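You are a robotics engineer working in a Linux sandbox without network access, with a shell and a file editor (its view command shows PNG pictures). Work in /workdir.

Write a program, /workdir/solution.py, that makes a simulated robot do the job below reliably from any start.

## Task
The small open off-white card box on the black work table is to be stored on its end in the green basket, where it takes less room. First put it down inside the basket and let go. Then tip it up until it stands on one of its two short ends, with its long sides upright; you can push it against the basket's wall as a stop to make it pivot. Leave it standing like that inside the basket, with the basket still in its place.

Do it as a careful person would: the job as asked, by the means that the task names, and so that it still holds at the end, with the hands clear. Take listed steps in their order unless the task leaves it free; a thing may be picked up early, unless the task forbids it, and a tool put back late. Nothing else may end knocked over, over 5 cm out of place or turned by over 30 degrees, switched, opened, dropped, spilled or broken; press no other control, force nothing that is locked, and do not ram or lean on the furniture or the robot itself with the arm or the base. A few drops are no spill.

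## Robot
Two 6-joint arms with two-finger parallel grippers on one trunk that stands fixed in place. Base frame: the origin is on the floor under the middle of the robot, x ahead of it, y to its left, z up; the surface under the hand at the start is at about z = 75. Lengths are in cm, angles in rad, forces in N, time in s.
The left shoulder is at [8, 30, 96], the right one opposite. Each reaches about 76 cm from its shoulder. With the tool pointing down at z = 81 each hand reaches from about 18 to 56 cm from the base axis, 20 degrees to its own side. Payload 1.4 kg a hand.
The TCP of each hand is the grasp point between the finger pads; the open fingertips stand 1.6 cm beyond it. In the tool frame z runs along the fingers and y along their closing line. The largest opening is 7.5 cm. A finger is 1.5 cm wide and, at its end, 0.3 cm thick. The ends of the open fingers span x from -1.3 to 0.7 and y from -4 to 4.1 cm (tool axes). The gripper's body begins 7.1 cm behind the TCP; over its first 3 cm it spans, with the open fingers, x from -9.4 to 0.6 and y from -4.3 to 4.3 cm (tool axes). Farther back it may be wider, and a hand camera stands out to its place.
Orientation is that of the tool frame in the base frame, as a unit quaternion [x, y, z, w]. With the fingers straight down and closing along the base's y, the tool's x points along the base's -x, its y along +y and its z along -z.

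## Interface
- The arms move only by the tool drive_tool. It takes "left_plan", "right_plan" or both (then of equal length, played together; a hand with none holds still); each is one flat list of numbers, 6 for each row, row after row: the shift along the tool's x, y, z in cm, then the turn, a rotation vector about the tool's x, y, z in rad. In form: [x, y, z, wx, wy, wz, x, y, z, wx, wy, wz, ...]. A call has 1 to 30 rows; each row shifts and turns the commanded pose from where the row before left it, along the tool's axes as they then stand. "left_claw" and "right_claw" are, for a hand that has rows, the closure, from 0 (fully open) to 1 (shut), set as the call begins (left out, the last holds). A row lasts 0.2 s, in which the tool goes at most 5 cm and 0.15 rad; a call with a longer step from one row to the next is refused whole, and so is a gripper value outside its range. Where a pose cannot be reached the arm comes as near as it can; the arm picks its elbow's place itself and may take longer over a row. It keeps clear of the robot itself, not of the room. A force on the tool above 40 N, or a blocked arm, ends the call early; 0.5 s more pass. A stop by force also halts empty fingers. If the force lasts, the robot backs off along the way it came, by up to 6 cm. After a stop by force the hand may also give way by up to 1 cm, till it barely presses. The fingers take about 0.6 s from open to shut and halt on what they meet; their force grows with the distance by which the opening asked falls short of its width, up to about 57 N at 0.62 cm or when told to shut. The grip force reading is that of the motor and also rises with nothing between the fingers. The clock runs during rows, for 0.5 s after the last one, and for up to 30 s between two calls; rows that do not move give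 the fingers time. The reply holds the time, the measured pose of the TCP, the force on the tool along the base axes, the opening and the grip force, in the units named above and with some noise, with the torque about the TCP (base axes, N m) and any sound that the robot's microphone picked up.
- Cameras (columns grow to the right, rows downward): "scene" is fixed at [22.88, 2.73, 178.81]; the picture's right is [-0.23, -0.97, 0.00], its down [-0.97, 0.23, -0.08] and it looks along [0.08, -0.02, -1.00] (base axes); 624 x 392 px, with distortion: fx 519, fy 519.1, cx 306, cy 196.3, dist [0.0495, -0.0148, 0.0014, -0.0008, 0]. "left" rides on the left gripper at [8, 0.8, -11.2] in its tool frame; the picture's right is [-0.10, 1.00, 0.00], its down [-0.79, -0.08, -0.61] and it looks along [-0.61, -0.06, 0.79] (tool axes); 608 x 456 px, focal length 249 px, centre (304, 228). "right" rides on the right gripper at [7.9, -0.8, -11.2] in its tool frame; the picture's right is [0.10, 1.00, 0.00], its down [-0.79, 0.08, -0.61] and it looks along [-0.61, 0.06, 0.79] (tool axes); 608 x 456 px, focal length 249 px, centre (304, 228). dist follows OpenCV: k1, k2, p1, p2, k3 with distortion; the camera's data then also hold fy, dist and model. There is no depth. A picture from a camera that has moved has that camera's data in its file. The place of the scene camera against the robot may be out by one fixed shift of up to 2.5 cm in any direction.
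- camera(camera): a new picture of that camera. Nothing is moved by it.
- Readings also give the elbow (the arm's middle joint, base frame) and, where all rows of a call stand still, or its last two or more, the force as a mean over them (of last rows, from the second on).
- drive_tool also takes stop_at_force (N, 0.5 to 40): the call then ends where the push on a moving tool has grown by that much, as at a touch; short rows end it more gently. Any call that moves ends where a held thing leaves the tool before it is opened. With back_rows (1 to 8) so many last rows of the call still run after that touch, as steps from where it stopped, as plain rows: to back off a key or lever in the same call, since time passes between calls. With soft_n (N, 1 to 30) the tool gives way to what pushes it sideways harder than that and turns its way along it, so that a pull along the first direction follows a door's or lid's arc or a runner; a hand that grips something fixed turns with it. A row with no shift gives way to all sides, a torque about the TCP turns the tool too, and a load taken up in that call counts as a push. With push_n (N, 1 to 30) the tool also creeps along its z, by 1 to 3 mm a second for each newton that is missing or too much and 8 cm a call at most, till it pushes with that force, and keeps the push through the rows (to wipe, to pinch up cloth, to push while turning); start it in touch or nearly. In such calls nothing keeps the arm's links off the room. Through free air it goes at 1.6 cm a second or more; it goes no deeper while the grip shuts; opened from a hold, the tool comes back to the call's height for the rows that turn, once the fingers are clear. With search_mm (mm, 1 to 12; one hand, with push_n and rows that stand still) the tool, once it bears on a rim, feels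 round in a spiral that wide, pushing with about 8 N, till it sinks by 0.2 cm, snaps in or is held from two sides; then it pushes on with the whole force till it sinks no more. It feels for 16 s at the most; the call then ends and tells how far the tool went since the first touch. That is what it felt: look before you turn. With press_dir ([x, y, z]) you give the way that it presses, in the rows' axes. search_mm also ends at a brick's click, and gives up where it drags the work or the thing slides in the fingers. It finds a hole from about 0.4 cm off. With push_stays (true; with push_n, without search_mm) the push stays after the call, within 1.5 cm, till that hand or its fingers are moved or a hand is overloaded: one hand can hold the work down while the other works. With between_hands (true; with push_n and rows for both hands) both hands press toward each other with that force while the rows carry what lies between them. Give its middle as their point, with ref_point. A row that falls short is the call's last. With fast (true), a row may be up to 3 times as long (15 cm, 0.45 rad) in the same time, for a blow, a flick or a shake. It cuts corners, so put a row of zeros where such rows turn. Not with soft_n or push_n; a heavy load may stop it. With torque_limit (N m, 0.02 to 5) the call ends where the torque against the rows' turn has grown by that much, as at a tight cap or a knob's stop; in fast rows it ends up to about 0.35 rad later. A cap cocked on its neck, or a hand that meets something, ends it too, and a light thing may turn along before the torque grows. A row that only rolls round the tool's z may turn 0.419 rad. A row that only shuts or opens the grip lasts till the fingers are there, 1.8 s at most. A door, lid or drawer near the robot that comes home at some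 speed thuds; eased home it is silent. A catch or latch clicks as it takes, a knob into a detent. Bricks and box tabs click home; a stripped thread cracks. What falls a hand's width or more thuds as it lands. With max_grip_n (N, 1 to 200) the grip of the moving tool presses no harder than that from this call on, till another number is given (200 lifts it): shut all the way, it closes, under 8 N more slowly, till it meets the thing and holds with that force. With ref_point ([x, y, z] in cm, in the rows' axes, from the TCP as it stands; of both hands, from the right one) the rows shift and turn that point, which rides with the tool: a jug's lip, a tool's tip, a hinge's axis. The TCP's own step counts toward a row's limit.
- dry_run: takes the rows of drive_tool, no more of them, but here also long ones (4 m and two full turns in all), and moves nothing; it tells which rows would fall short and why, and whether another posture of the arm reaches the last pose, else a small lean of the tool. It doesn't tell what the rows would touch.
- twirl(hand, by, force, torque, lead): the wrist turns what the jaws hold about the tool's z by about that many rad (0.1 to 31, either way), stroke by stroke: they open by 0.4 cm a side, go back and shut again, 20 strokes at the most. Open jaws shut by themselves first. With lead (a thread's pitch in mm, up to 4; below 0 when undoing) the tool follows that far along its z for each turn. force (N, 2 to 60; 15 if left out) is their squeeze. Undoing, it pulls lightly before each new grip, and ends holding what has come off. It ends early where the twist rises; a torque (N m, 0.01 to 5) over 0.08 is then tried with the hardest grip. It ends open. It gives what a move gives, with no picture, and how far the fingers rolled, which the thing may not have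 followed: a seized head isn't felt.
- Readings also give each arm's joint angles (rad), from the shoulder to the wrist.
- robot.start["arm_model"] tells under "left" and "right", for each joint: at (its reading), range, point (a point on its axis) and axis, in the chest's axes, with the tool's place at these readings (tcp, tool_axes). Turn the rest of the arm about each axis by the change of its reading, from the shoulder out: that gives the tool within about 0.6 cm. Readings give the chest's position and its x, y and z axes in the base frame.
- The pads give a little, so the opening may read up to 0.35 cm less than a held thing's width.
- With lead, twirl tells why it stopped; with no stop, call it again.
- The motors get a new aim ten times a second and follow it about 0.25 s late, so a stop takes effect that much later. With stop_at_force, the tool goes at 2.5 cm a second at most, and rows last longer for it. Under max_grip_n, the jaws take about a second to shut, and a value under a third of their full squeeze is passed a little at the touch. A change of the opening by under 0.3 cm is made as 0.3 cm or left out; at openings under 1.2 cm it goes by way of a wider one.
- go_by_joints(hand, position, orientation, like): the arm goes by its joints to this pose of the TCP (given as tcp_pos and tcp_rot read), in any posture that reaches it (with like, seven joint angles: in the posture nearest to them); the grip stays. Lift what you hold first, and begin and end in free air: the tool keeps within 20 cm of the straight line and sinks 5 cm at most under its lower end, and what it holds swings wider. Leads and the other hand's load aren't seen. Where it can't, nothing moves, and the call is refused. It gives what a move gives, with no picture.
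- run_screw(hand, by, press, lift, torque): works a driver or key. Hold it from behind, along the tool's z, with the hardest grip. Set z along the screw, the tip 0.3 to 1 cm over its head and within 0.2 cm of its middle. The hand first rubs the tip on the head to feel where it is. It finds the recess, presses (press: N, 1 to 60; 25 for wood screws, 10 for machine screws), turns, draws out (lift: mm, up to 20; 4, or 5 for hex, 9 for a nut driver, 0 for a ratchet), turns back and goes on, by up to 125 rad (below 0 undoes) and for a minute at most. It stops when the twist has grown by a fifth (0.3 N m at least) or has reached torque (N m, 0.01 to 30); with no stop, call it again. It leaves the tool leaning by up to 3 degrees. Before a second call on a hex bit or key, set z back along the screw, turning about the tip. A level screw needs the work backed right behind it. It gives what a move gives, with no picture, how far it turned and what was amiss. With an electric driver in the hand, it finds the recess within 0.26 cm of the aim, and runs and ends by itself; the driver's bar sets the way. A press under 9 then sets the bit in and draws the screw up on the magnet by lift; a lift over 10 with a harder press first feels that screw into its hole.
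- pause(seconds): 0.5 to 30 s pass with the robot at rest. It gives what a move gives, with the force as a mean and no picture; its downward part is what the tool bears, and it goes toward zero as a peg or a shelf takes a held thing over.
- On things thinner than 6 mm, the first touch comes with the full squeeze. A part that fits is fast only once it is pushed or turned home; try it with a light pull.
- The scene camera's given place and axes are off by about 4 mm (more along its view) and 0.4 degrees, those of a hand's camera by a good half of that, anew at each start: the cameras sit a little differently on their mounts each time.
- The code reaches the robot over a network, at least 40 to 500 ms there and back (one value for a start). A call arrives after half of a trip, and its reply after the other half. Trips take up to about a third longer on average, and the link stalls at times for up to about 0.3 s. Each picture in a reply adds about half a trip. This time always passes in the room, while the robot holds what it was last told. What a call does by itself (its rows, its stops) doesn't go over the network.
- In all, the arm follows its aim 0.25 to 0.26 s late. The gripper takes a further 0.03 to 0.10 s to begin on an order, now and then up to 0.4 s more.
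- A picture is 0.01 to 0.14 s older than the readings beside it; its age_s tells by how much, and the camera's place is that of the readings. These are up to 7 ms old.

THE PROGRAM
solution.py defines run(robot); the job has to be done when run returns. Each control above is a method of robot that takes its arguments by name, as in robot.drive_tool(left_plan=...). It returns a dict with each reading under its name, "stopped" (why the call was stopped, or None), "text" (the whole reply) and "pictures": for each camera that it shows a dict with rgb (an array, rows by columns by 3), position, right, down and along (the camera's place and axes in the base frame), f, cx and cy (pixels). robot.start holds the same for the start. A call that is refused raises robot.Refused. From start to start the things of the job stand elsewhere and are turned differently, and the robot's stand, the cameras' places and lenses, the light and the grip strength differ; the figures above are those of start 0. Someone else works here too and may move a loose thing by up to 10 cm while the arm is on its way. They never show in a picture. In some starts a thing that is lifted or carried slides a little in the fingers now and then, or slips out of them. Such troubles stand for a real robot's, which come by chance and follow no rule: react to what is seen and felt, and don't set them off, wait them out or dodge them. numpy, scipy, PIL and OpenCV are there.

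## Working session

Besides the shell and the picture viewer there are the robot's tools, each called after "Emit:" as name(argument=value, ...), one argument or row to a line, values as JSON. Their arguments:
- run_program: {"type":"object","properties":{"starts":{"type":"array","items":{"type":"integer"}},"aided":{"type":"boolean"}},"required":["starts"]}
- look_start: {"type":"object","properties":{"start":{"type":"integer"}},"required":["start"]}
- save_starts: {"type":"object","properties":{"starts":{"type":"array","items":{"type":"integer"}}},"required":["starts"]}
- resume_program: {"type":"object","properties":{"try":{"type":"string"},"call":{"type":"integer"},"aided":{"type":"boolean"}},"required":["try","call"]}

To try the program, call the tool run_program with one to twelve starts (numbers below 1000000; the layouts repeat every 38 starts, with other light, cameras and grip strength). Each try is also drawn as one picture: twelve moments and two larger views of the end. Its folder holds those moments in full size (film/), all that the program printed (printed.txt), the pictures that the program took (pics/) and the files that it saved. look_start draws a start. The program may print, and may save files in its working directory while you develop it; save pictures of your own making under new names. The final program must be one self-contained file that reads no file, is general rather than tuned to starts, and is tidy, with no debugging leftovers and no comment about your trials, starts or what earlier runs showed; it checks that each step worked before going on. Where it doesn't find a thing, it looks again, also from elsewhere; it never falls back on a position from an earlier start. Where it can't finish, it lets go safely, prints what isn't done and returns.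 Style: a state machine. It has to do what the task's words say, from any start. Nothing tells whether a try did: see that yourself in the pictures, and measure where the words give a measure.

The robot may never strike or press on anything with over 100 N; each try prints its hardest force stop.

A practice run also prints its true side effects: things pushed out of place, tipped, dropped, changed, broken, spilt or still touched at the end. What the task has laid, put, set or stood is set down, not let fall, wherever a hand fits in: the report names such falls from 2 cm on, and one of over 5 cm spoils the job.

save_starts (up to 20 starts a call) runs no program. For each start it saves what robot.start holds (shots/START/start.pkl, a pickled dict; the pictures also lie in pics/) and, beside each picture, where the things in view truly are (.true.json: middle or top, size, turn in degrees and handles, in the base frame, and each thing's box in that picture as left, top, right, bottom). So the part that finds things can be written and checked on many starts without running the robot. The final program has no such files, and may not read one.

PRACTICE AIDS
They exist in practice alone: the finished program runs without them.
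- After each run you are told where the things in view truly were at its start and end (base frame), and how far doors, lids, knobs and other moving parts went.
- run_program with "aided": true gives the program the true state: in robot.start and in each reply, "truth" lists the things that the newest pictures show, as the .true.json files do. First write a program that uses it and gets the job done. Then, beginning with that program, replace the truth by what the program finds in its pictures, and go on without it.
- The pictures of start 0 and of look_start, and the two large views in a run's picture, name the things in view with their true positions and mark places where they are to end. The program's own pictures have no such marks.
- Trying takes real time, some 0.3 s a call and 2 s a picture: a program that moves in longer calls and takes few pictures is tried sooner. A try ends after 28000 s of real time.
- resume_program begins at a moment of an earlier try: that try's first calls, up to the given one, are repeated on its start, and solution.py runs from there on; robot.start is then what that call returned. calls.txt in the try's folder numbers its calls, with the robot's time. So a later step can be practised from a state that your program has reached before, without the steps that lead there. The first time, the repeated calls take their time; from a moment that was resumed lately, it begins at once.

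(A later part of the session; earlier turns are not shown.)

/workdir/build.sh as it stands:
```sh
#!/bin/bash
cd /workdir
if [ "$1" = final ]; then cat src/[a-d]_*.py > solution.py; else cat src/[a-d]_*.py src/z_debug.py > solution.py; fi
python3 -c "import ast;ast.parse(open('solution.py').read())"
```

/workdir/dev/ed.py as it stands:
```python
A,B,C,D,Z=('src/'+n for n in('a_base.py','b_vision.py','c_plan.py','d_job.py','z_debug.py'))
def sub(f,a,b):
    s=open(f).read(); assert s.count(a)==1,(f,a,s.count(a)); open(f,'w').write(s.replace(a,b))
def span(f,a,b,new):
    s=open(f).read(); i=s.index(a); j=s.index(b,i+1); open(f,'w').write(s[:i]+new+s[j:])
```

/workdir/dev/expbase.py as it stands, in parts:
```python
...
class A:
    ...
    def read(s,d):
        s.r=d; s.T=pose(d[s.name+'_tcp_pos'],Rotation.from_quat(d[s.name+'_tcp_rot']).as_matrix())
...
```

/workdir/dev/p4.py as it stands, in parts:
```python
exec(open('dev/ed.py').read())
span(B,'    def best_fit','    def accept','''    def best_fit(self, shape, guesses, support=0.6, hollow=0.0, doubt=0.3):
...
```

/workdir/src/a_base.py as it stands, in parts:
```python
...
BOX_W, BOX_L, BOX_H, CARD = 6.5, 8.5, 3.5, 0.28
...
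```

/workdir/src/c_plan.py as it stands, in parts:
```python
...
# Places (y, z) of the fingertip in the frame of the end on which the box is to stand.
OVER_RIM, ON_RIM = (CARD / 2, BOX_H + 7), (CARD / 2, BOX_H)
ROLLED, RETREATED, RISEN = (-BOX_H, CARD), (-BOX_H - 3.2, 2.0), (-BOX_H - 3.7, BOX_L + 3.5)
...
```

```bash
cd /workdir; cat > dev/tipstat.py <<'E'
import re,glob,sys,numpy as np
first=int(sys.argv[1]); last=int(sys.argv[2]) if len(sys.argv)>2 else 999
for d in sorted(glob.glob('runs/*_start*')):
    if not first<=int(d[5:8])<=last: continue
    try: t=open(d+'/trace.txt').read()
    except: continue
    for m in re.finditer(r'tip_up box.*?\n((?:    [lr] \d+ tip.*\n)+)(.*\n.*\n.*\n.*\n)',t):
        R=[]
        for l in m.group(1).splitlines():
            v=[float(x) for x in re.findall(r'-?\d+\.?\d*',l.split('tip',1)[1].replace('edge-tip','e'))]
            R.append(v+[np.nan]*(14-len(v)))
        R=np.array(R); ok='fit standing (' in m.group(2) and 'lying (' not in m.group(2)
        B=R[:-3]; free=max(B[0,5],B[1,5]); i=np.argmax(B[:,5]>free+0.7)
        j=np.argmax(B[:,1]<-0.8)
        s=f"{d[5:]:14s} {m.group(1)[4]} {'ok' if ok else 'NO'} n{len(B):2d} y0 {B[2,1]:5.2f} bear y {B[i,1]:5.2f} z {B[i,2]:.2f} zmin0 {B[:j,2].min():.2f} end y {B[-1,1]:.1f} z {B[-1,2]:5.2f} dz {B[i,2]-B[-1,2]:.2f} ylag {B[-1,4]:.1f}"
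        if not np.isnan(R[0,7]):
            T=B[:,7]; E=B[:,8]; k=np.argmax(T>5)
            s+=f" e0 {E[k-1]:5.2f} e[{E[(T>5)&(T<75)].min():5.2f} {E[(T>5)&(T<75)].max():5.2f}] eN {E[-1]:5.2f} tN {T[-1]:.0f}"
        print(s)
E
python3 dev/tipstat.py 20
```

```text
020_start40    r ok n17 y0  0.03 bear y  0.01 z 3.76 zmin0 3.72 end y -4.0 z  0.62 dz 3.14 ylag 0.7 e0  0.32 e[-0.01  0.32] eN  0.37 tN 91
020_start42    r ok n18 y0  0.15 bear y  0.25 z 3.24 zmin0 3.23 end y -3.6 z  0.13 dz 3.11 ylag 1.1 e0  0.30 e[-0.08  0.24] eN  0.38 tN 90
020_start43    r ok n19 y0  0.17 bear y  0.19 z 3.71 zmin0 3.63 end y -3.5 z  0.32 dz 3.39 ylag 1.8 e0  0.30 e[ 0.05  0.26] eN  0.76 tN 94
020_start45    r ok n18 y0  0.18 bear y  0.21 z 3.34 zmin0 3.34 end y -3.5 z  0.11 dz 3.23 ylag 1.3 e0  0.05 e[-0.12  0.00] eN  0.50 tN 92
020_start46    r ok n19 y0  0.07 bear y  0.16 z 3.14 zmin0 3.06 end y -3.6 z -0.11 dz 3.25 ylag 1.2 e0  0.30 e[ 0.20  0.20] eN  0.79 tN 92
020_start47    r ok n18 y0  0.12 bear y  0.11 z 3.20 zmin0 3.15 end y -3.7 z  0.42 dz 2.78 ylag 1.1 e0  0.36 e[-0.49  0.08] eN  0.17 tN 84
020_start49    r ok n16 y0  0.19 bear y  0.26 z 3.23 zmin0 3.20 end y -3.6 z  0.08 dz 3.15 ylag 0.6 e0  0.23 e[-0.29  0.24] eN  0.66 tN 90
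020_start52    r ok n17 y0  0.21 bear y  0.21 z 3.59 zmin0 3.52 end y -3.4 z  0.32 dz 3.27 ylag 0.9 e0  0.15 e[-0.22  0.13] eN  0.27 tN 92
020_start53    r ok n16 y0  0.20 bear y  0.22 z 3.87 zmin0 3.78 end y -3.5 z  0.72 dz 3.15 ylag 0.8 e0  0.41 e[ 0.13  0.26] eN  0.53 tN 90
020_start54    r ok n18 y0  0.17 bear y  0.30 z 3.79 zmin0 3.79 end y -3.9 z  0.50 dz 3.29 ylag 1.1 e0  0.17 e[-0.15  0.23] eN  0.47 tN 91
020_start58    r ok n18 y0  0.25 bear y  0.28 z 3.57 zmin0 3.54 end y -3.6 z  0.31 dz 3.26 ylag 1.3 e0  0.26 e[-0.13  0.19] eN  0.32 tN 91
020_start60    r ok n18 y0  0.15 bear y  0.16 z 3.91 zmin0 3.88 end y -3.8 z  0.67 dz 3.24 ylag 1.0 e0  0.20 e[-0.22  0.24] eN  0.69 tN 92
021_start40    r ok n18 y0  0.10 bear y  0.14 z 3.77 zmin0 3.74 end y -3.8 z  0.64 dz 3.13 ylag 0.8 e0  0.05 e[-0.43  0.03] eN  0.25 tN 91
021_start46    r ok n19 y0  0.01 bear y  0.03 z 3.22 zmin0 3.22 end y -3.7 z -0.02 dz 3.24 ylag 1.4 e0  0.23 e[ 0.07  0.21] eN  0.80 tN 92
021_start47    r ok n18 y0  0.14 bear y  0.13 z 3.23 zmin0 3.23 end y -3.6 z  0.54 dz 2.69 ylag 1.3 e0  0.33 e[-0.50  0.05] eN  0.03 tN 83
021_start60    r ok n17 y0  0.30 bear y  0.40 z 3.79 zmin0 3.74 end y -3.4 z  1.09 dz 2.70 ylag 1.1 e0  0.34 e[-0.14  0.32] eN  0.41 tN 83
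021_start61    r ok n18 y0  0.07 bear y  0.14 z 3.24 zmin0 3.24 end y -3.7 z  0.03 dz 3.21 ylag 1.1 e0  0.37 e[ 0.29  0.46] eN  0.75 tN 93
021_start62    r ok n19 y0  0.14 bear y  0.15 z 3.43 zmin0 3.32 end y -3.4 z  0.18 dz 3.25 ylag 1.9 e0  0.31 e[ 0.05  0.27] eN  0.73 tN 92
021_start64    r ok n18 y0  0.22 bear y  0.28 z 3.31 zmin0 3.20 end y -3.8 z  0.03 dz 3.28 ylag 0.9 e0  0.29 e[-0.35  0.24] eN  0.76 tN 90
021_start65    r ok n18 y0  0.12 bear y  0.20 z 3.40 zmin0 3.38 end y -3.6 z  0.21 dz 3.19 ylag 0.8 e0  0.40 e[ 0.09  0.43] eN  0.81 tN 90
021_start67    r ok n19 y0  0.09 bear y  0.07 z 3.63 zmin0 3.61 end y -3.9 z  0.41 dz 3.22 ylag 1.3 e0  0.15 e[-0.32  0.21] eN  0.39 tN 92
021_start69    r ok n17 y0  0.04 bear y  0.07 z 3.97 zmin0 3.94 end y -3.6 z  0.80 dz 3.17 ylag 1.1 e0  0.22 e[-0.25  0.28] eN  0.39 tN 90
022_start114   r ok n16 y0  0.15 bear y  0.21 z 3.81 zmin0 3.77 end y -3.4 z  0.64 dz 3.17 ylag 1.0
022_start118   r ok n18 y0  0.18 bear y  0.29 z 3.91 zmin0 3.91 end y -3.5 z  0.74 dz 3.17 ylag 1.3
022_start119   r ok n21 y0  0.31 bear y  0.26 z 3.14 zmin0 3.09 end y -3.7 z -0.23 dz 3.37 ylag 2.0
022_start120   r ok n18 y0  0.15 bear y  0.21 z 3.11 zmin0 3.11 end y -4.0 z -0.04 dz 3.15 ylag 0.6
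022_start121   r ok n18 y0  0.08 bear y -0.13 z 3.45 zmin0 3.38 end y -3.4 z  0.16 dz 3.29 ylag 1.1
022_start123   r ok n19 y0  0.14 bear y  0.17 z 3.46 zmin0 3.45 end y -3.8 z  0.28 dz 3.18 ylag 1.1
022_start125   r ok n18 y0  0.17 bear y  0.31 z 3.64 zmin0 3.57 end y -3.5 z  0.38 dz 3.26 ylag 1.4
022_start127   r ok n18 y0  0.08 bear y  0.13 z 3.37 zmin0 3.37 end y -3.4 z  0.18 dz 3.19 ylag 1.4
022_start128   r ok n18 y0  0.04 bear y  0.04 z 3.86 zmin0 3.83 end y -3.9 z  0.56 dz 3.30 ylag 0.8
022_start129   r ok n18 y0  0.12 bear y  0.18 z 3.53 zmin0 3.43 end y -3.4 z  0.24 dz 3.29 ylag 1.4
022_start130   r ok n17 y0  0.12 bear y  0.28 z 3.64 zmin0 3.63 end y -3.3 z  0.36 dz 3.28 ylag 1.0
023_start122   r ok n16 y0  0.04 bear y -0.02 z 3.61 zmin0 3.57 end y -3.4 z  0.40 dz 3.21 ylag 0.7
023_start131   r ok n19 y0  0.19 bear y  0.08 z 3.73 zmin0 3.71 end y -3.4 z  0.49 dz 3.24 ylag 1.9
023_start132   r ok n18 y0  0.16 bear y  0.17 z 3.47 zmin0 3.46 end y -3.5 z  0.22 dz 3.25 ylag 1.2
023_start133   r ok n18 y0  0.21 bear y  0.30 z 3.72 zmin0 3.70 end y -3.5 z  0.41 dz 3.31 ylag 1.5
023_start134   r ok n18 y0  0.18 bear y  0.23 z 3.43 zmin0 3.38 end y -3.6 z  0.19 dz 3.24 ylag 1.3
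023_start135   r ok n18 y0  0.12 bear y  0.13 z 3.45 zmin0 3.42 end y -3.8 z  0.26 dz 3.19 ylag 0.7
023_start136   r NO n18 y0  0.23 bear y  0.30 z 3.13 zmin0 2.80 end y -3.6 z  0.81 dz 2.32 ylag 1.4
023_start136   r ok n16 y0  0.08 bear y  0.02 z 3.05 zmin0 2.97 end y -3.5 z  0.15 dz 2.90 ylag 0.1
023_start137   r ok n18 y0  0.10 bear y  0.18 z 3.41 zmin0 3.41 end y -3.7 z  0.24 dz 3.17 ylag 1.1
023_start138   r ok n17 y0  0.09 bear y  0.18 z 3.82 zmin0 3.79 end y -3.5 z  0.64 dz 3.18 ylag 1.2
023_start139   r ok n18 y0  0.21 bear y  0.22 z 3.78 zmin0 3.74 end y -3.3 z  0.62 dz 3.16 ylag 1.2
023_start140   r ok n18 y0  0.19 bear y  0.23 z 3.58 zmin0 3.51 end y -3.4 z  0.32 dz 3.26 ylag 1.4
023_start141   r ok n17 y0  0.22 bear y  0.28 z 3.74 zmin0 3.74 end y -3.7 z  0.55 dz 3.19 ylag 1.1
024_start136   r NO n19 y0  0.22 bear y  0.45 z 2.65 zmin0 2.10 end y -3.5 z  0.46 dz 2.19 ylag 1.3 e0 -0.23 e[-1.43 -0.54] eN -1.42 tN 66
024_start136   r ok n17 y0  0.18 bear y  0.37 z 3.03 zmin0 3.01 end y -3.5 z  0.10 dz 2.93 ylag 0.8 e0  0.36 e[-0.01  0.32] eN  1.00 tN 89
```

```bash
cd /workdir; python3 - <<'E'
exec(open('dev/ed.py').read())
sub(C,'OVER_RIM, ON_RIM = (CARD / 2, BOX_H + 7), (CARD / 2, BOX_H)','OVER_RIM, ON_RIM = (0.0, BOX_H + 7), (-0.4, BOX_H)')
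E
./build.sh
```

```text
(no output)
```

Emit:
run_program(
  starts=[136,47,46,61,65,60,43,53],
  aided=true,
)

```text
start 136: the program ran to its end; ended at 142 s after 83 calls; force stops 0; side effects: none; picture: runs/025_start136/film.png
truly, at the start (base frame, cm): small white box middle [41.6, 22.3, 76.7], turned -56.0 degrees; green basket top [49.1, -14.3, 75.4], turned -179.0 degrees; green basket middle [49.1, -14.3, 78.0], turned -179.0 degrees; bench scale tare button middle [63.4, -13.5, 76.9], slid to -0.0 (shut 0.0, open 0.2); cord lock button middle [60.9, -27.1, 75.4], slid to -0.0 (shut 0.0, open 0.4); finished cord lock middle [61.4, -27.6, 75.4], turned -134.0 degrees; finished cord lock middle [62.8, -30.8, 75.4], turned -51.0 degrees; finished cord lock middle [64.6, -28.4, 75.4], turned 119.0 degrees
truly, at the end (base frame, cm): small white box middle [49.8, -15.9, 79.6], turned -2.0 degrees; green basket top [49.8, -13.7, 75.4], turned -179.0 degrees; green basket middle [49.8, -13.7, 78.0], turned -179.0 degrees
truly, parts that move: bench scale tare button slides from 0 (shut) to 2 (open) mm: -0 at the start, -0 to -0 on the way, -0 at the end; cord lock button slides from 0 (shut) to 4 (open) mm: -0 at the start, -0 to -0 on the way, -0 at the end
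Done: the box stands on its end in the basket.
surv plan appr pinc carr set_ plan appr pinc carr set_ plan go_o aim_ tip_ chec fini

start 47: the program ran to its end; ended at 104 s after 61 calls; force stops 0; side effects: none; picture: runs/025_start47/film.png
truly, at the start (base frame, cm): small white box middle [54.2, 11.9, 76.7], turned -54.0 degrees; green basket top [42.0, -15.9, 75.4], turned -129.0 degrees; green basket middle [42.0, -15.9, 78.0], turned -129.0 degrees; bench scale tare button middle [63.4, -13.5, 76.9], slid to -0.0 (shut 0.0, open 0.2); cord lock button middle [60.9, -27.1, 75.4], slid to -0.0 (shut 0.0, open 0.4); finished cord lock middle [61.4, -27.6, 75.4], turned -134.0 degrees; cord lock button middle [62.3, -31.2, 75.4], slid to -0.0 (shut 0.0, open 0.4); finished cord lock middle [62.8, -30.8, 75.4], turned -51.0 degrees
truly, at the end (base frame, cm): small white box middle [41.7, -14.6, 79.6], turned -130.0 degrees; green basket top [42.0, -15.3, 75.4], turned -130.0 degrees; green basket middle [42.0, -15.3, 78.0], turned -130.0 degrees
truly, parts that move: bench scale tare button slides from 0 (shut) to 2 (open) mm: -0 at the start, -0 to -0 on the way, -0 at the end; cord lock button slides from 0 (shut) to 4 (open) mm: -0 at the start, -0 to -0 on the way, -0 at the end; work lamp switch slides from 0 (shut) to 2 (open) mm: -0 at the start, -0 to -0 on the way, -0 at the end
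Done: the box stands on its end in the basket.
surv plan appr pinc carr set_ plan go_o aim_ tip_ chec fini

start 46: the program ran to its end; ended at 108 s after 61 calls; force stops 0; side effects: none; picture: runs/025_start46/film.png
truly, at the start (base frame, cm): small white box middle [52.1, 17.2, 76.7], turned -160.0 degrees; green basket top [39.1, -12.0, 75.4], turned 167.0 degrees; green basket middle [39.1, -12.0, 78.0], turned 167.0 degrees; cord lock button middle [60.9, -22.1, 75.4], slid to -0.0 (shut 0.0, open 0.4); finished cord lock middle [61.4, -22.6, 75.4], turned -134.0 degrees; bench scale tare button middle [63.4, -8.5, 76.9], slid to -0.0 (shut 0.0, open 0.2); cord lock button middle [62.3, -26.3, 75.4], slid to -0.0 (shut 0.0, open 0.4); finished cord lock middle [62.8, -25.8, 75.4], turned -51.0 degrees
truly, at the end (base frame, cm): small white box middle [39.3, -10.9, 79.6], turned 173.0 degrees; green basket top [39.3, -12.9, 75.4], turned 167.0 degrees; green basket middle [39.3, -12.9, 78.0], turned 167.0 degrees
truly, parts that move: cord lock button slides from 0 (shut) to 4 (open) mm: -0 at the start, -0 to -0 on the way, -0 at the end; bench scale tare button slides from 0 (shut) to 2 (open) mm: -0 at the start, -0 to -0 on the way, -0 at the end
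Done: the box stands on its end in the basket.
surv plan appr pinc carr set_ plan go_o aim_ tip_ chec fini

start 61: the program ran to its end; ended at 101 s after 58 calls; force stops 0; side effects: none; picture: runs/025_start61/film.png
truly, at the start (base frame, cm): small white box middle [39.6, 11.8, 76.7], turned 37.0 degrees; green basket top [39.5, -20.0, 75.4], turned 19.0 degrees; green basket middle [39.5, -20.0, 78.0], turned 19.0 degrees; bench scale tare button middle [58.4, -18.5, 76.9], slid to -0.0 (shut 0.0, open 0.2); finished cord lock middle [56.4, -32.6, 75.4], turned -134.0 degrees; finished cord lock middle [57.8, -35.8, 75.4], turned -51.0 degrees; finished cord lock middle [59.6, -33.4, 75.4], turned 119.0 degrees; finished cord lock middle [60.9, -36.8, 75.4], turned 81.0 degrees; cord lock button middle [62.8, -34.4, 75.4], slid to -0.0 (shut 0.0, open 0.4); parts scoop middle [64.8, -26.2, 77.1], turned -180.0 degrees; finished cord lock middle [63.5, -34.4, 75.4], turned -86.0 degrees; finished cord lock middle [64.6, -37.1, 75.4], turned 70.0 degrees; spring stock bag middle [62.2, -44.5, 76.1]; finished cord lock middle [67.1, -33.5, 75.4], turned 19.0 degrees; bench scale middle [67.0, -13.0, 75.9], turned -90.0 degrees
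truly, at the end (base frame, cm): small white box middle [39.8, -18.5, 79.6], turned 14.0 degrees; green basket top [39.7, -19.9, 75.4], turned 19.0 degrees; green basket middle [39.7, -19.9, 78.0], turned 19.0 degrees; cord lock button middle [57.3, -36.2, 75.4], slid to -0.0 (shut 0.0, open 0.4); cord lock button middle [55.9, -32.1, 75.4], slid to -0.0 (shut 0.0, open 0.4); finished cord lock middle [56.4, -32.6, 75.4], turned -134.0 degrees; finished cord lock middle [57.8, -35.8, 75.4], turned -51.0 degrees
truly, parts that move: bench scale tare button slides from 0 (shut) to 2 (open) mm: -0 at the start, -0 to -0 on the way, -0 at the end; cord lock button slides from 0 (shut) to 4 (open) mm: -0 at the start, -0 to -0 on the way, -0 at the end
Done: the box stands on its end in the basket.
surv plan appr pinc carr set_ plan go_o plan go_o aim_ tip_ chec fini

start 65: the program ran to its end; ended at 106 s after 61 calls; force stops 0; side effects: none; picture: runs/025_start65/film.png
truly, at the start (base frame, cm): small white box middle [41.4, 10.9, 76.7], turned 26.0 degrees; green basket top [40.6, -20.6, 75.4], turned -165.0 degrees; green basket middle [40.6, -20.6, 78.0], turned -165.0 degrees; cord lock button middle [55.9, -27.1, 75.4], slid to -0.0 (shut 0.0, open 0.4); bench scale tare button middle [58.4, -13.5, 76.9], slid to -0.0 (shut 0.0, open 0.2); finished cord lock middle [56.4, -27.6, 75.4], turned -134.0 degrees; cord lock button middle [57.3, -31.3, 75.4], slid to -0.0 (shut 0.0, open 0.4); finished cord lock middle [57.8, -30.8, 75.4], turned -51.0 degrees; finished cord lock middle [59.6, -28.4, 75.4], turned 119.0 degrees; cord lock button middle [60.2, -28.1, 75.4], slid to -0.0 (shut 0.0, open 0.4)
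truly, at the end (base frame, cm): small white box middle [41.1, -19.7, 79.6], turned 14.0 degrees; green basket top [41.3, -21.3, 75.4], turned -165.0 degrees; green basket middle [41.3, -21.3, 78.0], turned -165.0 degrees; cord lock button middle [57.3, -31.3, 75.4], slid to -0.0 (shut 0.0, open 0.4)
truly, parts that move: cord lock button slides from 0 (shut) to 4 (open) mm: -0 at the start, -0 to -0 on the way, -0 at the end; bench scale tare button slides from 0 (shut) to 2 (open) mm: -0 at the start, -0 to -0 on the way, -0 at the end
Done: the box stands on its end in the basket.
surv plan appr pinc plan appr pinc carr set_ plan go_o aim_ tip_ chec fini

start 60: the program ran to its end; ended at 111 s after 61 calls; force stops 0; side effects: none; picture: runs/025_start60/film.png
truly, at the start (base frame, cm): small white box middle [41.6, 22.3, 76.7], turned -56.0 degrees; green basket top [49.1, -14.3, 75.4], turned -179.0 degrees; green basket middle [49.1, -14.3, 78.0], turned -179.0 degrees; bench scale tare button middle [63.4, -13.5, 76.9], slid to -0.0 (shut 0.0, open 0.2); cord lock button middle [60.9, -27.1, 75.4], slid to -0.0 (shut 0.0, open 0.4); finished cord lock middle [61.4, -27.6, 75.4], turned -134.0 degrees; lid middle [69.0, 12.0, 80.9], turned -180.0 degrees; lidded box middle [69.0, 12.0, 78.0], turned -180.0 degrees; finished cord lock middle [62.8, -30.8, 75.4], turned -51.0 degrees; finished cord lock middle [64.6, -28.4, 75.4], turned 119.0 degrees
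truly, at the end (base frame, cm): small white box middle [49.3, -13.2, 79.6], turned 9.0 degrees; green basket top [49.4, -13.9, 75.4], turned -179.0 degrees; green basket middle [49.4, -13.9, 78.0], turned -179.0 degrees
truly, parts that move: bench scale tare button slides from 0 (shut) to 2 (open) mm: -0 at the start, -0 to -0 on the way, -0 at the end; cord lock button slides from 0 (shut) to 4 (open) mm: -0 at the start, -0 to -0 on the way, -0 at the end
Done: the box stands on its end in the basket.
surv plan appr pinc plan appr pinc carr set_ plan go_o aim_ tip_ chec fini

start 43: the program ran to its end; ended at 110 s after 64 calls; force stops 0; side effects: none; picture: runs/025_start43/film.png
truly, at the start (base frame, cm): small white box middle [49.9, 16.2, 76.7], turned 179.0 degrees; green basket top [36.1, -18.9, 75.4], turned -135.0 degrees; green basket middle [36.1, -18.9, 78.0], turned -135.0 degrees; bench scale tare button middle [58.4, -18.5, 76.9], slid to -0.0 (shut 0.0, open 0.2); cord lock button middle [55.9, -32.1, 75.4], slid to -0.0 (shut 0.0, open 0.4); finished cord lock middle [56.4, -32.6, 75.4], turned -134.0 degrees; cord lock button middle [57.3, -36.2, 75.4], slid to -0.0 (shut 0.0, open 0.4); finished cord lock middle [57.8, -35.8, 75.4], turned -51.0 degrees; finished cord lock middle [59.6, -33.4, 75.4], turned 119.0 degrees; cord lock button middle [60.2, -33.1, 75.4], slid to -0.0 (shut 0.0, open 0.4)
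truly, at the end (base frame, cm): small white box middle [36.0, -18.2, 79.6], turned -136.0 degrees; green basket top [36.3, -18.8, 75.4], turned -135.0 degrees; green basket middle [36.3, -18.8, 78.0], turned -135.0 degrees; cord lock button middle [57.3, -36.2, 75.4], slid to -0.0 (shut 0.0, open 0.4); cord lock button middle [55.9, -32.1, 75.4], slid to -0.0 (shut 0.0, open 0.4); finished cord lock middle [56.4, -32.6, 75.4], turned -134.0 degrees; finished cord lock middle [57.8, -35.8, 75.4], turned -51.0 degrees; finished cord lock middle [59.6, -33.4, 75.4], turned 119.0 degrees; spring stock bag middle [62.2, -44.5, 76.1]; finished cord lock middle [60.9, -36.8, 75.4], turned 81.0 degrees
truly, parts that move: bench scale tare button slides from 0 (shut) to 2 (open) mm: -0 at the start, -0 to -0 on the way, -0 at the end; cord lock button slides from 0 (shut) to 4 (open) mm: -0 at the start, -0 to -0 on the way, -0 at the end; work lamp switch slides from 0 (shut) to 2 (open) mm: -0 at the start, -0 to -0 on the way, -0 at the end
Done: the box stands on its end in the basket.
surv plan appr pinc plan appr pinc carr set_ plan go_o aim_ tip_ chec fini

start 53: the program ran to its end; ended at 97 s after 57 calls; force stops 0; side effects: none; picture: runs/025_start53/film.png
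truly, at the start (base frame, cm): small white box middle [37.3, 14.8, 76.7], turned 9.0 degrees; green basket top [40.9, -13.1, 75.4], turned 19.0 degrees; green basket middle [40.9, -13.1, 78.0], turned 19.0 degrees; bench scale tare button middle [58.4, -13.5, 76.9], slid to -0.0 (shut 0.0, open 0.2); cord lock button middle [55.9, -27.1, 75.4], slid to -0.0 (shut 0.0, open 0.4); finished cord lock middle [56.4, -27.6, 75.4], turned -134.0 degrees; cord lock button middle [57.3, -31.2, 75.4], slid to -0.0 (shut 0.0, open 0.4); finished cord lock middle [57.8, -30.8, 75.4], turned -51.0 degrees; finished cord lock middle [59.6, -28.4, 75.4], turned 119.0 degrees; parts scoop middle [64.8, -21.2, 77.1], turned -180.0 degrees; finished cord lock middle [60.9, -31.8, 75.4], turned 81.0 degrees; bench scale middle [67.0, -8.0, 75.9], turned -90.0 degrees; finished cord lock middle [63.5, -29.4, 75.4], turned -86.0 degrees
truly, at the end (base frame, cm): small white box middle [40.9, -12.2, 79.6], turned 17.0 degrees; green basket top [41.2, -12.2, 75.4], turned 19.0 degrees; green basket middle [41.2, -12.2, 78.0], turned 19.0 degrees; cord lock button middle [57.3, -31.2, 75.4], slid to -0.0 (shut 0.0, open 0.4)
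truly, parts that move: bench scale tare button slides from 0 (shut) to 2 (open) mm: -0 at the start, -0 to -0 on the way, -0 at the end; cord lock button slides from 0 (shut) to 4 (open) mm: -0 at the start, -0 to -0 on the way, -0 at the end
Done: the box stands on its end in the basket.
surv plan appr pinc carr set_ plan go_o aim_ tip_ chec fini
```

```bash
cd /workdir; python3 dev/tipstat.py 25
```

```text
025_start136   r ok n18 y0 -0.32 bear y -0.27 z 3.05 zmin0 2.97 end y -3.7 z -0.22 dz 3.27 ylag 1.0 e0  0.96 e[ 0.67  0.93] eN  1.31 tN 90
025_start43    r ok n19 y0 -0.39 bear y -0.32 z 3.68 zmin0 3.60 end y -3.9 z  0.27 dz 3.41 ylag 1.9 e0  0.84 e[ 0.37  0.80] eN  0.75 tN 95
025_start46    r ok n17 y0 -0.43 bear y -0.44 z 3.14 zmin0 3.13 end y -3.4 z -0.10 dz 3.24 ylag 1.1 e0  0.75 e[ 0.48  0.59] eN  0.92 tN 92
025_start47    r ok n18 y0 -0.36 bear y -0.40 z 3.24 zmin0 3.16 end y -3.6 z -0.00 dz 3.24 ylag 1.0 e0  0.79 e[ 0.34  0.63] eN  1.05 tN 91
025_start53    r ok n17 y0 -0.43 bear y -0.32 z 3.75 zmin0 3.74 end y -3.5 z  0.46 dz 3.29 ylag 1.6 e0  0.89 e[ 0.58  0.80] eN  0.92 tN 93
025_start60    r ok n15 y0 -0.36 bear y -0.31 z 3.85 zmin0 3.83 end y -3.6 z  0.68 dz 3.17 ylag 0.8 e0  0.90 e[ 0.27  0.85] eN  1.15 tN 90
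025_start61    r ok n17 y0 -0.44 bear y -0.27 z 3.17 zmin0 3.17 end y -3.8 z -0.01 dz 3.18 ylag 0.9 e0  0.79 e[ 0.50  0.71] eN  0.75 tN 92
025_start65    r ok n16 y0 -0.42 bear y -0.33 z 3.39 zmin0 3.38 end y -3.6 z  0.15 dz 3.24 ylag 0.5 e0  0.88 e[ 0.75  0.81] eN  1.25 tN 90
```

```bash
cd /workdir; python3 - <<'E'
exec(open('dev/ed.py').read())
sub(C,'(-0.4, BOX_H)','(-0.8, BOX_H)')
E
./build.sh
```

```text
(no output)
```

Emit:
run_program(
  starts=[46,61,65,53,64,52],
  aided=true,
)

```text
start 46: the program ran to its end; ended at 203 s after 116 calls; force stops 0; side effects: none; picture: runs/026_start46/film.png
truly, at the start (base frame, cm): small white box middle [52.1, 17.2, 76.7], turned -160.0 degrees; green basket top [39.1, -12.0, 75.4], turned 167.0 degrees; green basket middle [39.1, -12.0, 78.0], turned 167.0 degrees; cord lock button middle [60.9, -22.1, 75.4], slid to -0.0 (shut 0.0, open 0.4); finished cord lock middle [61.4, -22.6, 75.4], turned -134.0 degrees; bench scale tare button middle [63.4, -8.5, 76.9], slid to -0.0 (shut 0.0, open 0.2); cord lock button middle [62.3, -26.3, 75.4], slid to -0.0 (shut 0.0, open 0.4); finished cord lock middle [62.8, -25.8, 75.4], turned -51.0 degrees
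truly, at the end (base frame, cm): small white box middle [39.7, -12.2, 79.6], turned 175.0 degrees; green basket top [39.6, -14.0, 75.4], turned 168.0 degrees; green basket middle [39.6, -14.0, 78.0], turned 168.0 degrees
truly, parts that move: cord lock button slides from 0 (shut) to 4 (open) mm: -0 at the start, -0 to -0 on the way, -0 at the end; bench scale tare button slides from 0 (shut) to 2 (open) mm: -0 at the start, -0 to -0 on the way, -0 at the end
check: the box has not come to stand
check: the box has not come to stand
Done: the box stands on its end in the basket.
surv plan appr pinc carr set_ plan go_o aim_ tip_ chec ! reco surv plan go_o aim_ tip_ chec ! reco surv plan go_o aim_ tip_ chec fini

start 61: the program ran to its end; ended at 483 s after 275 calls; force stops 0; side effects: green basket was pushed out of place; picture: runs/026_start61/film.png
truly, at the start (base frame, cm): small white box middle [39.6, 11.8, 76.7], turned 37.0 degrees; green basket top [39.5, -20.0, 75.4], turned 19.0 degrees; green basket middle [39.5, -20.0, 78.0], turned 19.0 degrees; bench scale tare button middle [58.4, -18.5, 76.9], slid to -0.0 (shut 0.0, open 0.2); finished cord lock middle [56.4, -32.6, 75.4], turned -134.0 degrees; finished cord lock middle [57.8, -35.8, 75.4], turned -51.0 degrees; finished cord lock middle [59.6, -33.4, 75.4], turned 119.0 degrees; finished cord lock middle [60.9, -36.8, 75.4], turned 81.0 degrees; cord lock button middle [62.8, -34.4, 75.4], slid to -0.0 (shut 0.0, open 0.4); parts scoop middle [64.8, -26.2, 77.1], turned -180.0 degrees; finished cord lock middle [63.5, -34.4, 75.4], turned -86.0 degrees; finished cord lock middle [64.6, -37.1, 75.4], turned 70.0 degrees; spring stock bag middle [62.2, -44.5, 76.1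]; finished cord lock middle [67.1, -33.5, 75.4], turned 19.0 degrees; bench scale middle [67.0, -13.0, 75.9], turned -90.0 degrees
truly, at the end (base frame, cm): small white box middle [40.1, -11.5, 77.1], turned 15.0 degrees; green basket top [39.0, -7.0, 75.4], turned 22.0 degrees; green basket middle [39.0, -7.0, 78.0], turned 22.0 degrees; cord lock button middle [57.3, -36.2, 75.4], slid to -0.0 (shut 0.0, open 0.4); cord lock button middle [55.9, -32.1, 75.4], slid to -0.0 (shut 0.0, open 0.4); finished cord lock middle [56.4, -32.6, 75.4], turned -134.0 degrees; finished cord lock middle [57.8, -35.8, 75.4], turned -51.0 degrees
truly, parts that move: bench scale tare button slides from 0 (shut) to 2 (open) mm: -0 at the start, -0 to -0 on the way, -0 at the end; cord lock button slides from 0 (shut) to 4 (open) mm: -0 at the start, -0 to -0 on the way, -0 at the end
check: the box has not come to stand
check: the box has not come to stand
check: the box has not come to stand
check: the box has not come to stand
check: the box has not come to stand
check: the box has not come to stand
check: the box has not come to stand
check: the box has not come to stand
check: the box has not come to stand
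Not done: the box is in the basket but does not stand on its end.
surv plan appr pinc carr set_ plan go_o plan go_o aim_ tip_ chec ! reco surv plan go_o aim_ tip_ chec ! reco surv plan go_o aim_ tip_ chec ! reco surv plan go_o aim_ tip_ chec ! reco surv plan go_o aim_ tip_ chec ! reco surv plan go_o aim_ tip_ chec ! reco surv plan go_o aim_ tip_ chec ! reco surv plan go_o aim_ tip_ chec ! reco surv plan go_o aim_ tip_ chec ! reco

start 65: the program ran to its end; ended at 98 s after 54 calls; force stops 0; side effects: none; picture: runs/026_start65/film.png
truly, at the start (base frame, cm): small white box middle [41.4, 10.9, 76.7], turned 26.0 degrees; green basket top [40.6, -20.6, 75.4], turned -165.0 degrees; green basket middle [40.6, -20.6, 78.0], turned -165.0 degrees; cord lock button middle [55.9, -27.1, 75.4], slid to -0.0 (shut 0.0, open 0.4); bench scale tare button middle [58.4, -13.5, 76.9], slid to -0.0 (shut 0.0, open 0.2); finished cord lock middle [56.4, -27.6, 75.4], turned -134.0 degrees; cord lock button middle [57.3, -31.3, 75.4], slid to -0.0 (shut 0.0, open 0.4); finished cord lock middle [57.8, -30.8, 75.4], turned -51.0 degrees; finished cord lock middle [59.6, -28.4, 75.4], turned 119.0 degrees; cord lock button middle [60.2, -28.1, 75.4], slid to -0.0 (shut 0.0, open 0.4)
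truly, at the end (base frame, cm): small white box middle [40.7, -20.0, 79.6], turned 16.0 degrees; green basket top [41.0, -21.7, 75.4], turned -165.0 degrees; green basket middle [41.0, -21.7, 78.0], turned -165.0 degrees; cord lock button middle [57.3, -31.3, 75.4], slid to -0.0 (shut 0.0, open 0.4)
truly, parts that move: cord lock button slides from 0 (shut) to 4 (open) mm: -0 at the start, -0 to -0 on the way, -0 at the end; bench scale tare button slides from 0 (shut) to 2 (open) mm: -0 at the start, -0 to -0 on the way, -0 at the end
Done: the box stands on its end in the basket.
surv plan appr pinc plan appr pinc carr set_ plan go_o aim_ tip_ chec fini

start 53: the program ran to its end; ended at 433 s after 264 calls; force stops 0; side effects: none; picture: runs/026_start53/film.png
truly, at the start (base frame, cm): small white box middle [37.3, 14.8, 76.7], turned 9.0 degrees; green basket top [40.9, -13.1, 75.4], turned 19.0 degrees; green basket middle [40.9, -13.1, 78.0], turned 19.0 degrees; bench scale tare button middle [58.4, -13.5, 76.9], slid to -0.0 (shut 0.0, open 0.2); cord lock button middle [55.9, -27.1, 75.4], slid to -0.0 (shut 0.0, open 0.4); finished cord lock middle [56.4, -27.6, 75.4], turned -134.0 degrees; cord lock button middle [57.3, -31.2, 75.4], slid to -0.0 (shut 0.0, open 0.4); finished cord lock middle [57.8, -30.8, 75.4], turned -51.0 degrees; finished cord lock middle [59.6, -28.4, 75.4], turned 119.0 degrees; parts scoop middle [64.8, -21.2, 77.1], turned -180.0 degrees; finished cord lock middle [60.9, -31.8, 75.4], turned 81.0 degrees; bench scale middle [67.0, -8.0, 75.9], turned -90.0 degrees; finished cord lock middle [63.5, -29.4, 75.4], turned -86.0 degrees
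truly, at the end (base frame, cm): small white box middle [42.1, -5.3, 77.1], turned 18.0 degrees; green basket top [44.4, -12.4, 75.4], turned 20.0 degrees; green basket middle [44.4, -12.4, 78.0], turned 20.0 degrees; cord lock button middle [57.3, -31.2, 75.4], slid to -0.0 (shut 0.0, open 0.4); finished cord lock middle [57.8, -30.8, 75.4], turned -51.0 degrees; cord lock button middle [55.9, -27.1, 75.4], slid to -0.0 (shut 0.0, open 0.4); shell stock bag middle [61.9, -50.1, 76.6]; finished cord lock middle [56.4, -27.6, 75.4], turned -134.0 degrees
truly, parts that move: bench scale tare button slides from 0 (shut) to 2 (open) mm: -0 at the start, -0 to -0 on the way, -0 at the end; cord lock button slides from 0 (shut) to 4 (open) mm: -0 at the start, -0 to -0 on the way, -0 at the end
check: the box is not where it was
check: the box has not come to stand
check: the box has not come to stand
check: the box is not where it was
check: the box is not where it was
check: the box is not where it was
check: the box is not where it was
check: the box is not where it was
check: the box is not where it was
Not done: the box is in the basket but does not stand on its end.
surv plan appr pinc carr set_ plan go_o aim_ tip_ chec ! reco surv plan go_o aim_ tip_ chec ! reco surv plan go_o aim_ tip_ chec ! reco surv plan go_o aim_ tip_ chec ! reco surv plan go_o aim_ tip_ chec ! reco surv plan go_o aim_ tip_ chec ! reco surv plan go_o aim_ tip_ chec ! reco surv plan go_o aim_ tip_ chec ! reco surv plan go_o aim_ tip_ chec ! reco

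start 64: the program ran to its end; ended at 101 s after 57 calls; force stops 0; side effects: none; picture: runs/026_start64/film.png
truly, at the start (base frame, cm): small white box middle [37.1, 17.2, 76.7], turned -165.0 degrees; green basket top [39.2, -13.0, 75.4], turned 6.0 degrees; green basket middle [39.2, -13.0, 78.0], turned 6.0 degrees; bench scale tare button middle [63.4, -13.5, 76.9], slid to -0.0 (shut 0.0, open 0.2); cord lock button middle [60.9, -27.1, 75.4], slid to -0.0 (shut 0.0, open 0.4); finished cord lock middle [61.4, -27.6, 75.4], turned -134.0 degrees; finished cord lock middle [62.8, -30.8, 75.4], turned -51.0 degrees; finished cord lock middle [64.6, -28.4, 75.4], turned 119.0 degrees
truly, at the end (base frame, cm): small white box middle [39.5, -14.0, 79.6], turned -173.0 degrees; green basket top [39.2, -12.3, 75.4], turned 6.0 degrees; green basket middle [39.2, -12.3, 78.0], turned 6.0 degrees
truly, parts that move: bench scale tare button slides from 0 (shut) to 2 (open) mm: -0 at the start, -0 to -0 on the way, -0 at the end; cord lock button slides from 0 (shut) to 4 (open) mm: -0 at the start, -0 to -0 on the way, -0 at the end
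Done: the box stands on its end in the basket.
surv plan appr pinc carr set_ plan go_o aim_ tip_ chec fini

start 52: the program ran to its end; ended at 450 s after 248 calls; force stops 0; side effects: none; picture: runs/026_start52/film.png
truly, at the start (base frame, cm): small white box middle [39.7, 19.8, 76.7], turned 55.0 degrees; green basket top [37.8, -0.4, 75.4], turned 86.0 degrees; green basket middle [37.8, -0.4, 78.0], turned 86.0 degrees; lid middle [64.0, 17.0, 80.9], turned -180.0 degrees; lidded box middle [64.0, 17.0, 78.0], turned -180.0 degrees; bench scale tare button middle [58.4, -8.5, 76.9], slid to -0.0 (shut 0.0, open 0.2); cord lock button middle [55.9, -22.1, 75.4], slid to -0.0 (shut 0.0, open 0.4); finished cord lock middle [56.4, -22.6, 75.4], turned -134.0 degrees; cord lock button middle [57.3, -26.3, 75.4], slid to -0.0 (shut 0.0, open 0.4); finished cord lock middle [57.8, -25.8, 75.4], turned -51.0 degrees; finished cord lock middle [59.6, -23.4, 75.4], turned 119.0 degrees; cord lock button middle [60.2, -23.1, 75.4], slid to -0.0 (shut 0.0, open 0.4)
truly, at the end (base frame, cm): small white box middle [38.5, 2.9, 79.6], turned -95.0 degrees; green basket top [39.6, 3.4, 75.4], turned 91.0 degrees; green basket middle [39.6, 3.4, 78.0], turned 91.0 degrees; shell stock bag middle [61.9, -45.2, 76.6]
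truly, parts that move: bench scale tare button slides from 0 (shut) to 2 (open) mm: -0 at the start, -0 to -0 on the way, -0 at the end; cord lock button slides from 0 (shut) to 4 (open) mm: -0 at the start, -0 to -0 on the way, -0 at the end
check: the box has not come to stand
check: the box has not come to stand
check: the box has not come to stand
check: the box has not come to stand
Done: the box stands on its end in the basket.
surv plan appr pinc carr set_ plan go_o aim_ tip_ chec ! reco surv plan go_o aim_ tip_ chec ! reco surv plan appr pinc carr set_ plan appr pinc carr set_ plan appr pinc carr set_ plan go_o plan go_o aim_ tip_ chec ! reco surv plan go_o aim_ tip_ chec ! reco surv plan go_o aim_ tip_ chec fini
```

```bash
cd /workdir; python3 dev/tipstat.py 26
```

```text
Traceback (most recent call last):
  File "/workdir/dev/tipstat.py", line 15, in <module>
    s=f"{d[5:]:14s} {m.group(1)[4]} {'ok' if ok else 'NO'} n{len(B):2d} y0 {B[2,1]:5.2f} bear y {B[i,1]:5.2f} z {B[i,2]:.2f} zmin0 {B[:j,2].min():.2f} end y {B[-1,1]:.1f} z {B[-1,2]:5.2f} dz {B[i,2]-B[-1,2]:.2f} ylag {B[-1,4]:.1f}"
                                                                                                                                    ~~~~~~~~~~~^^
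ValueError: zero-size array to reduction operation minimum which has no identity
```

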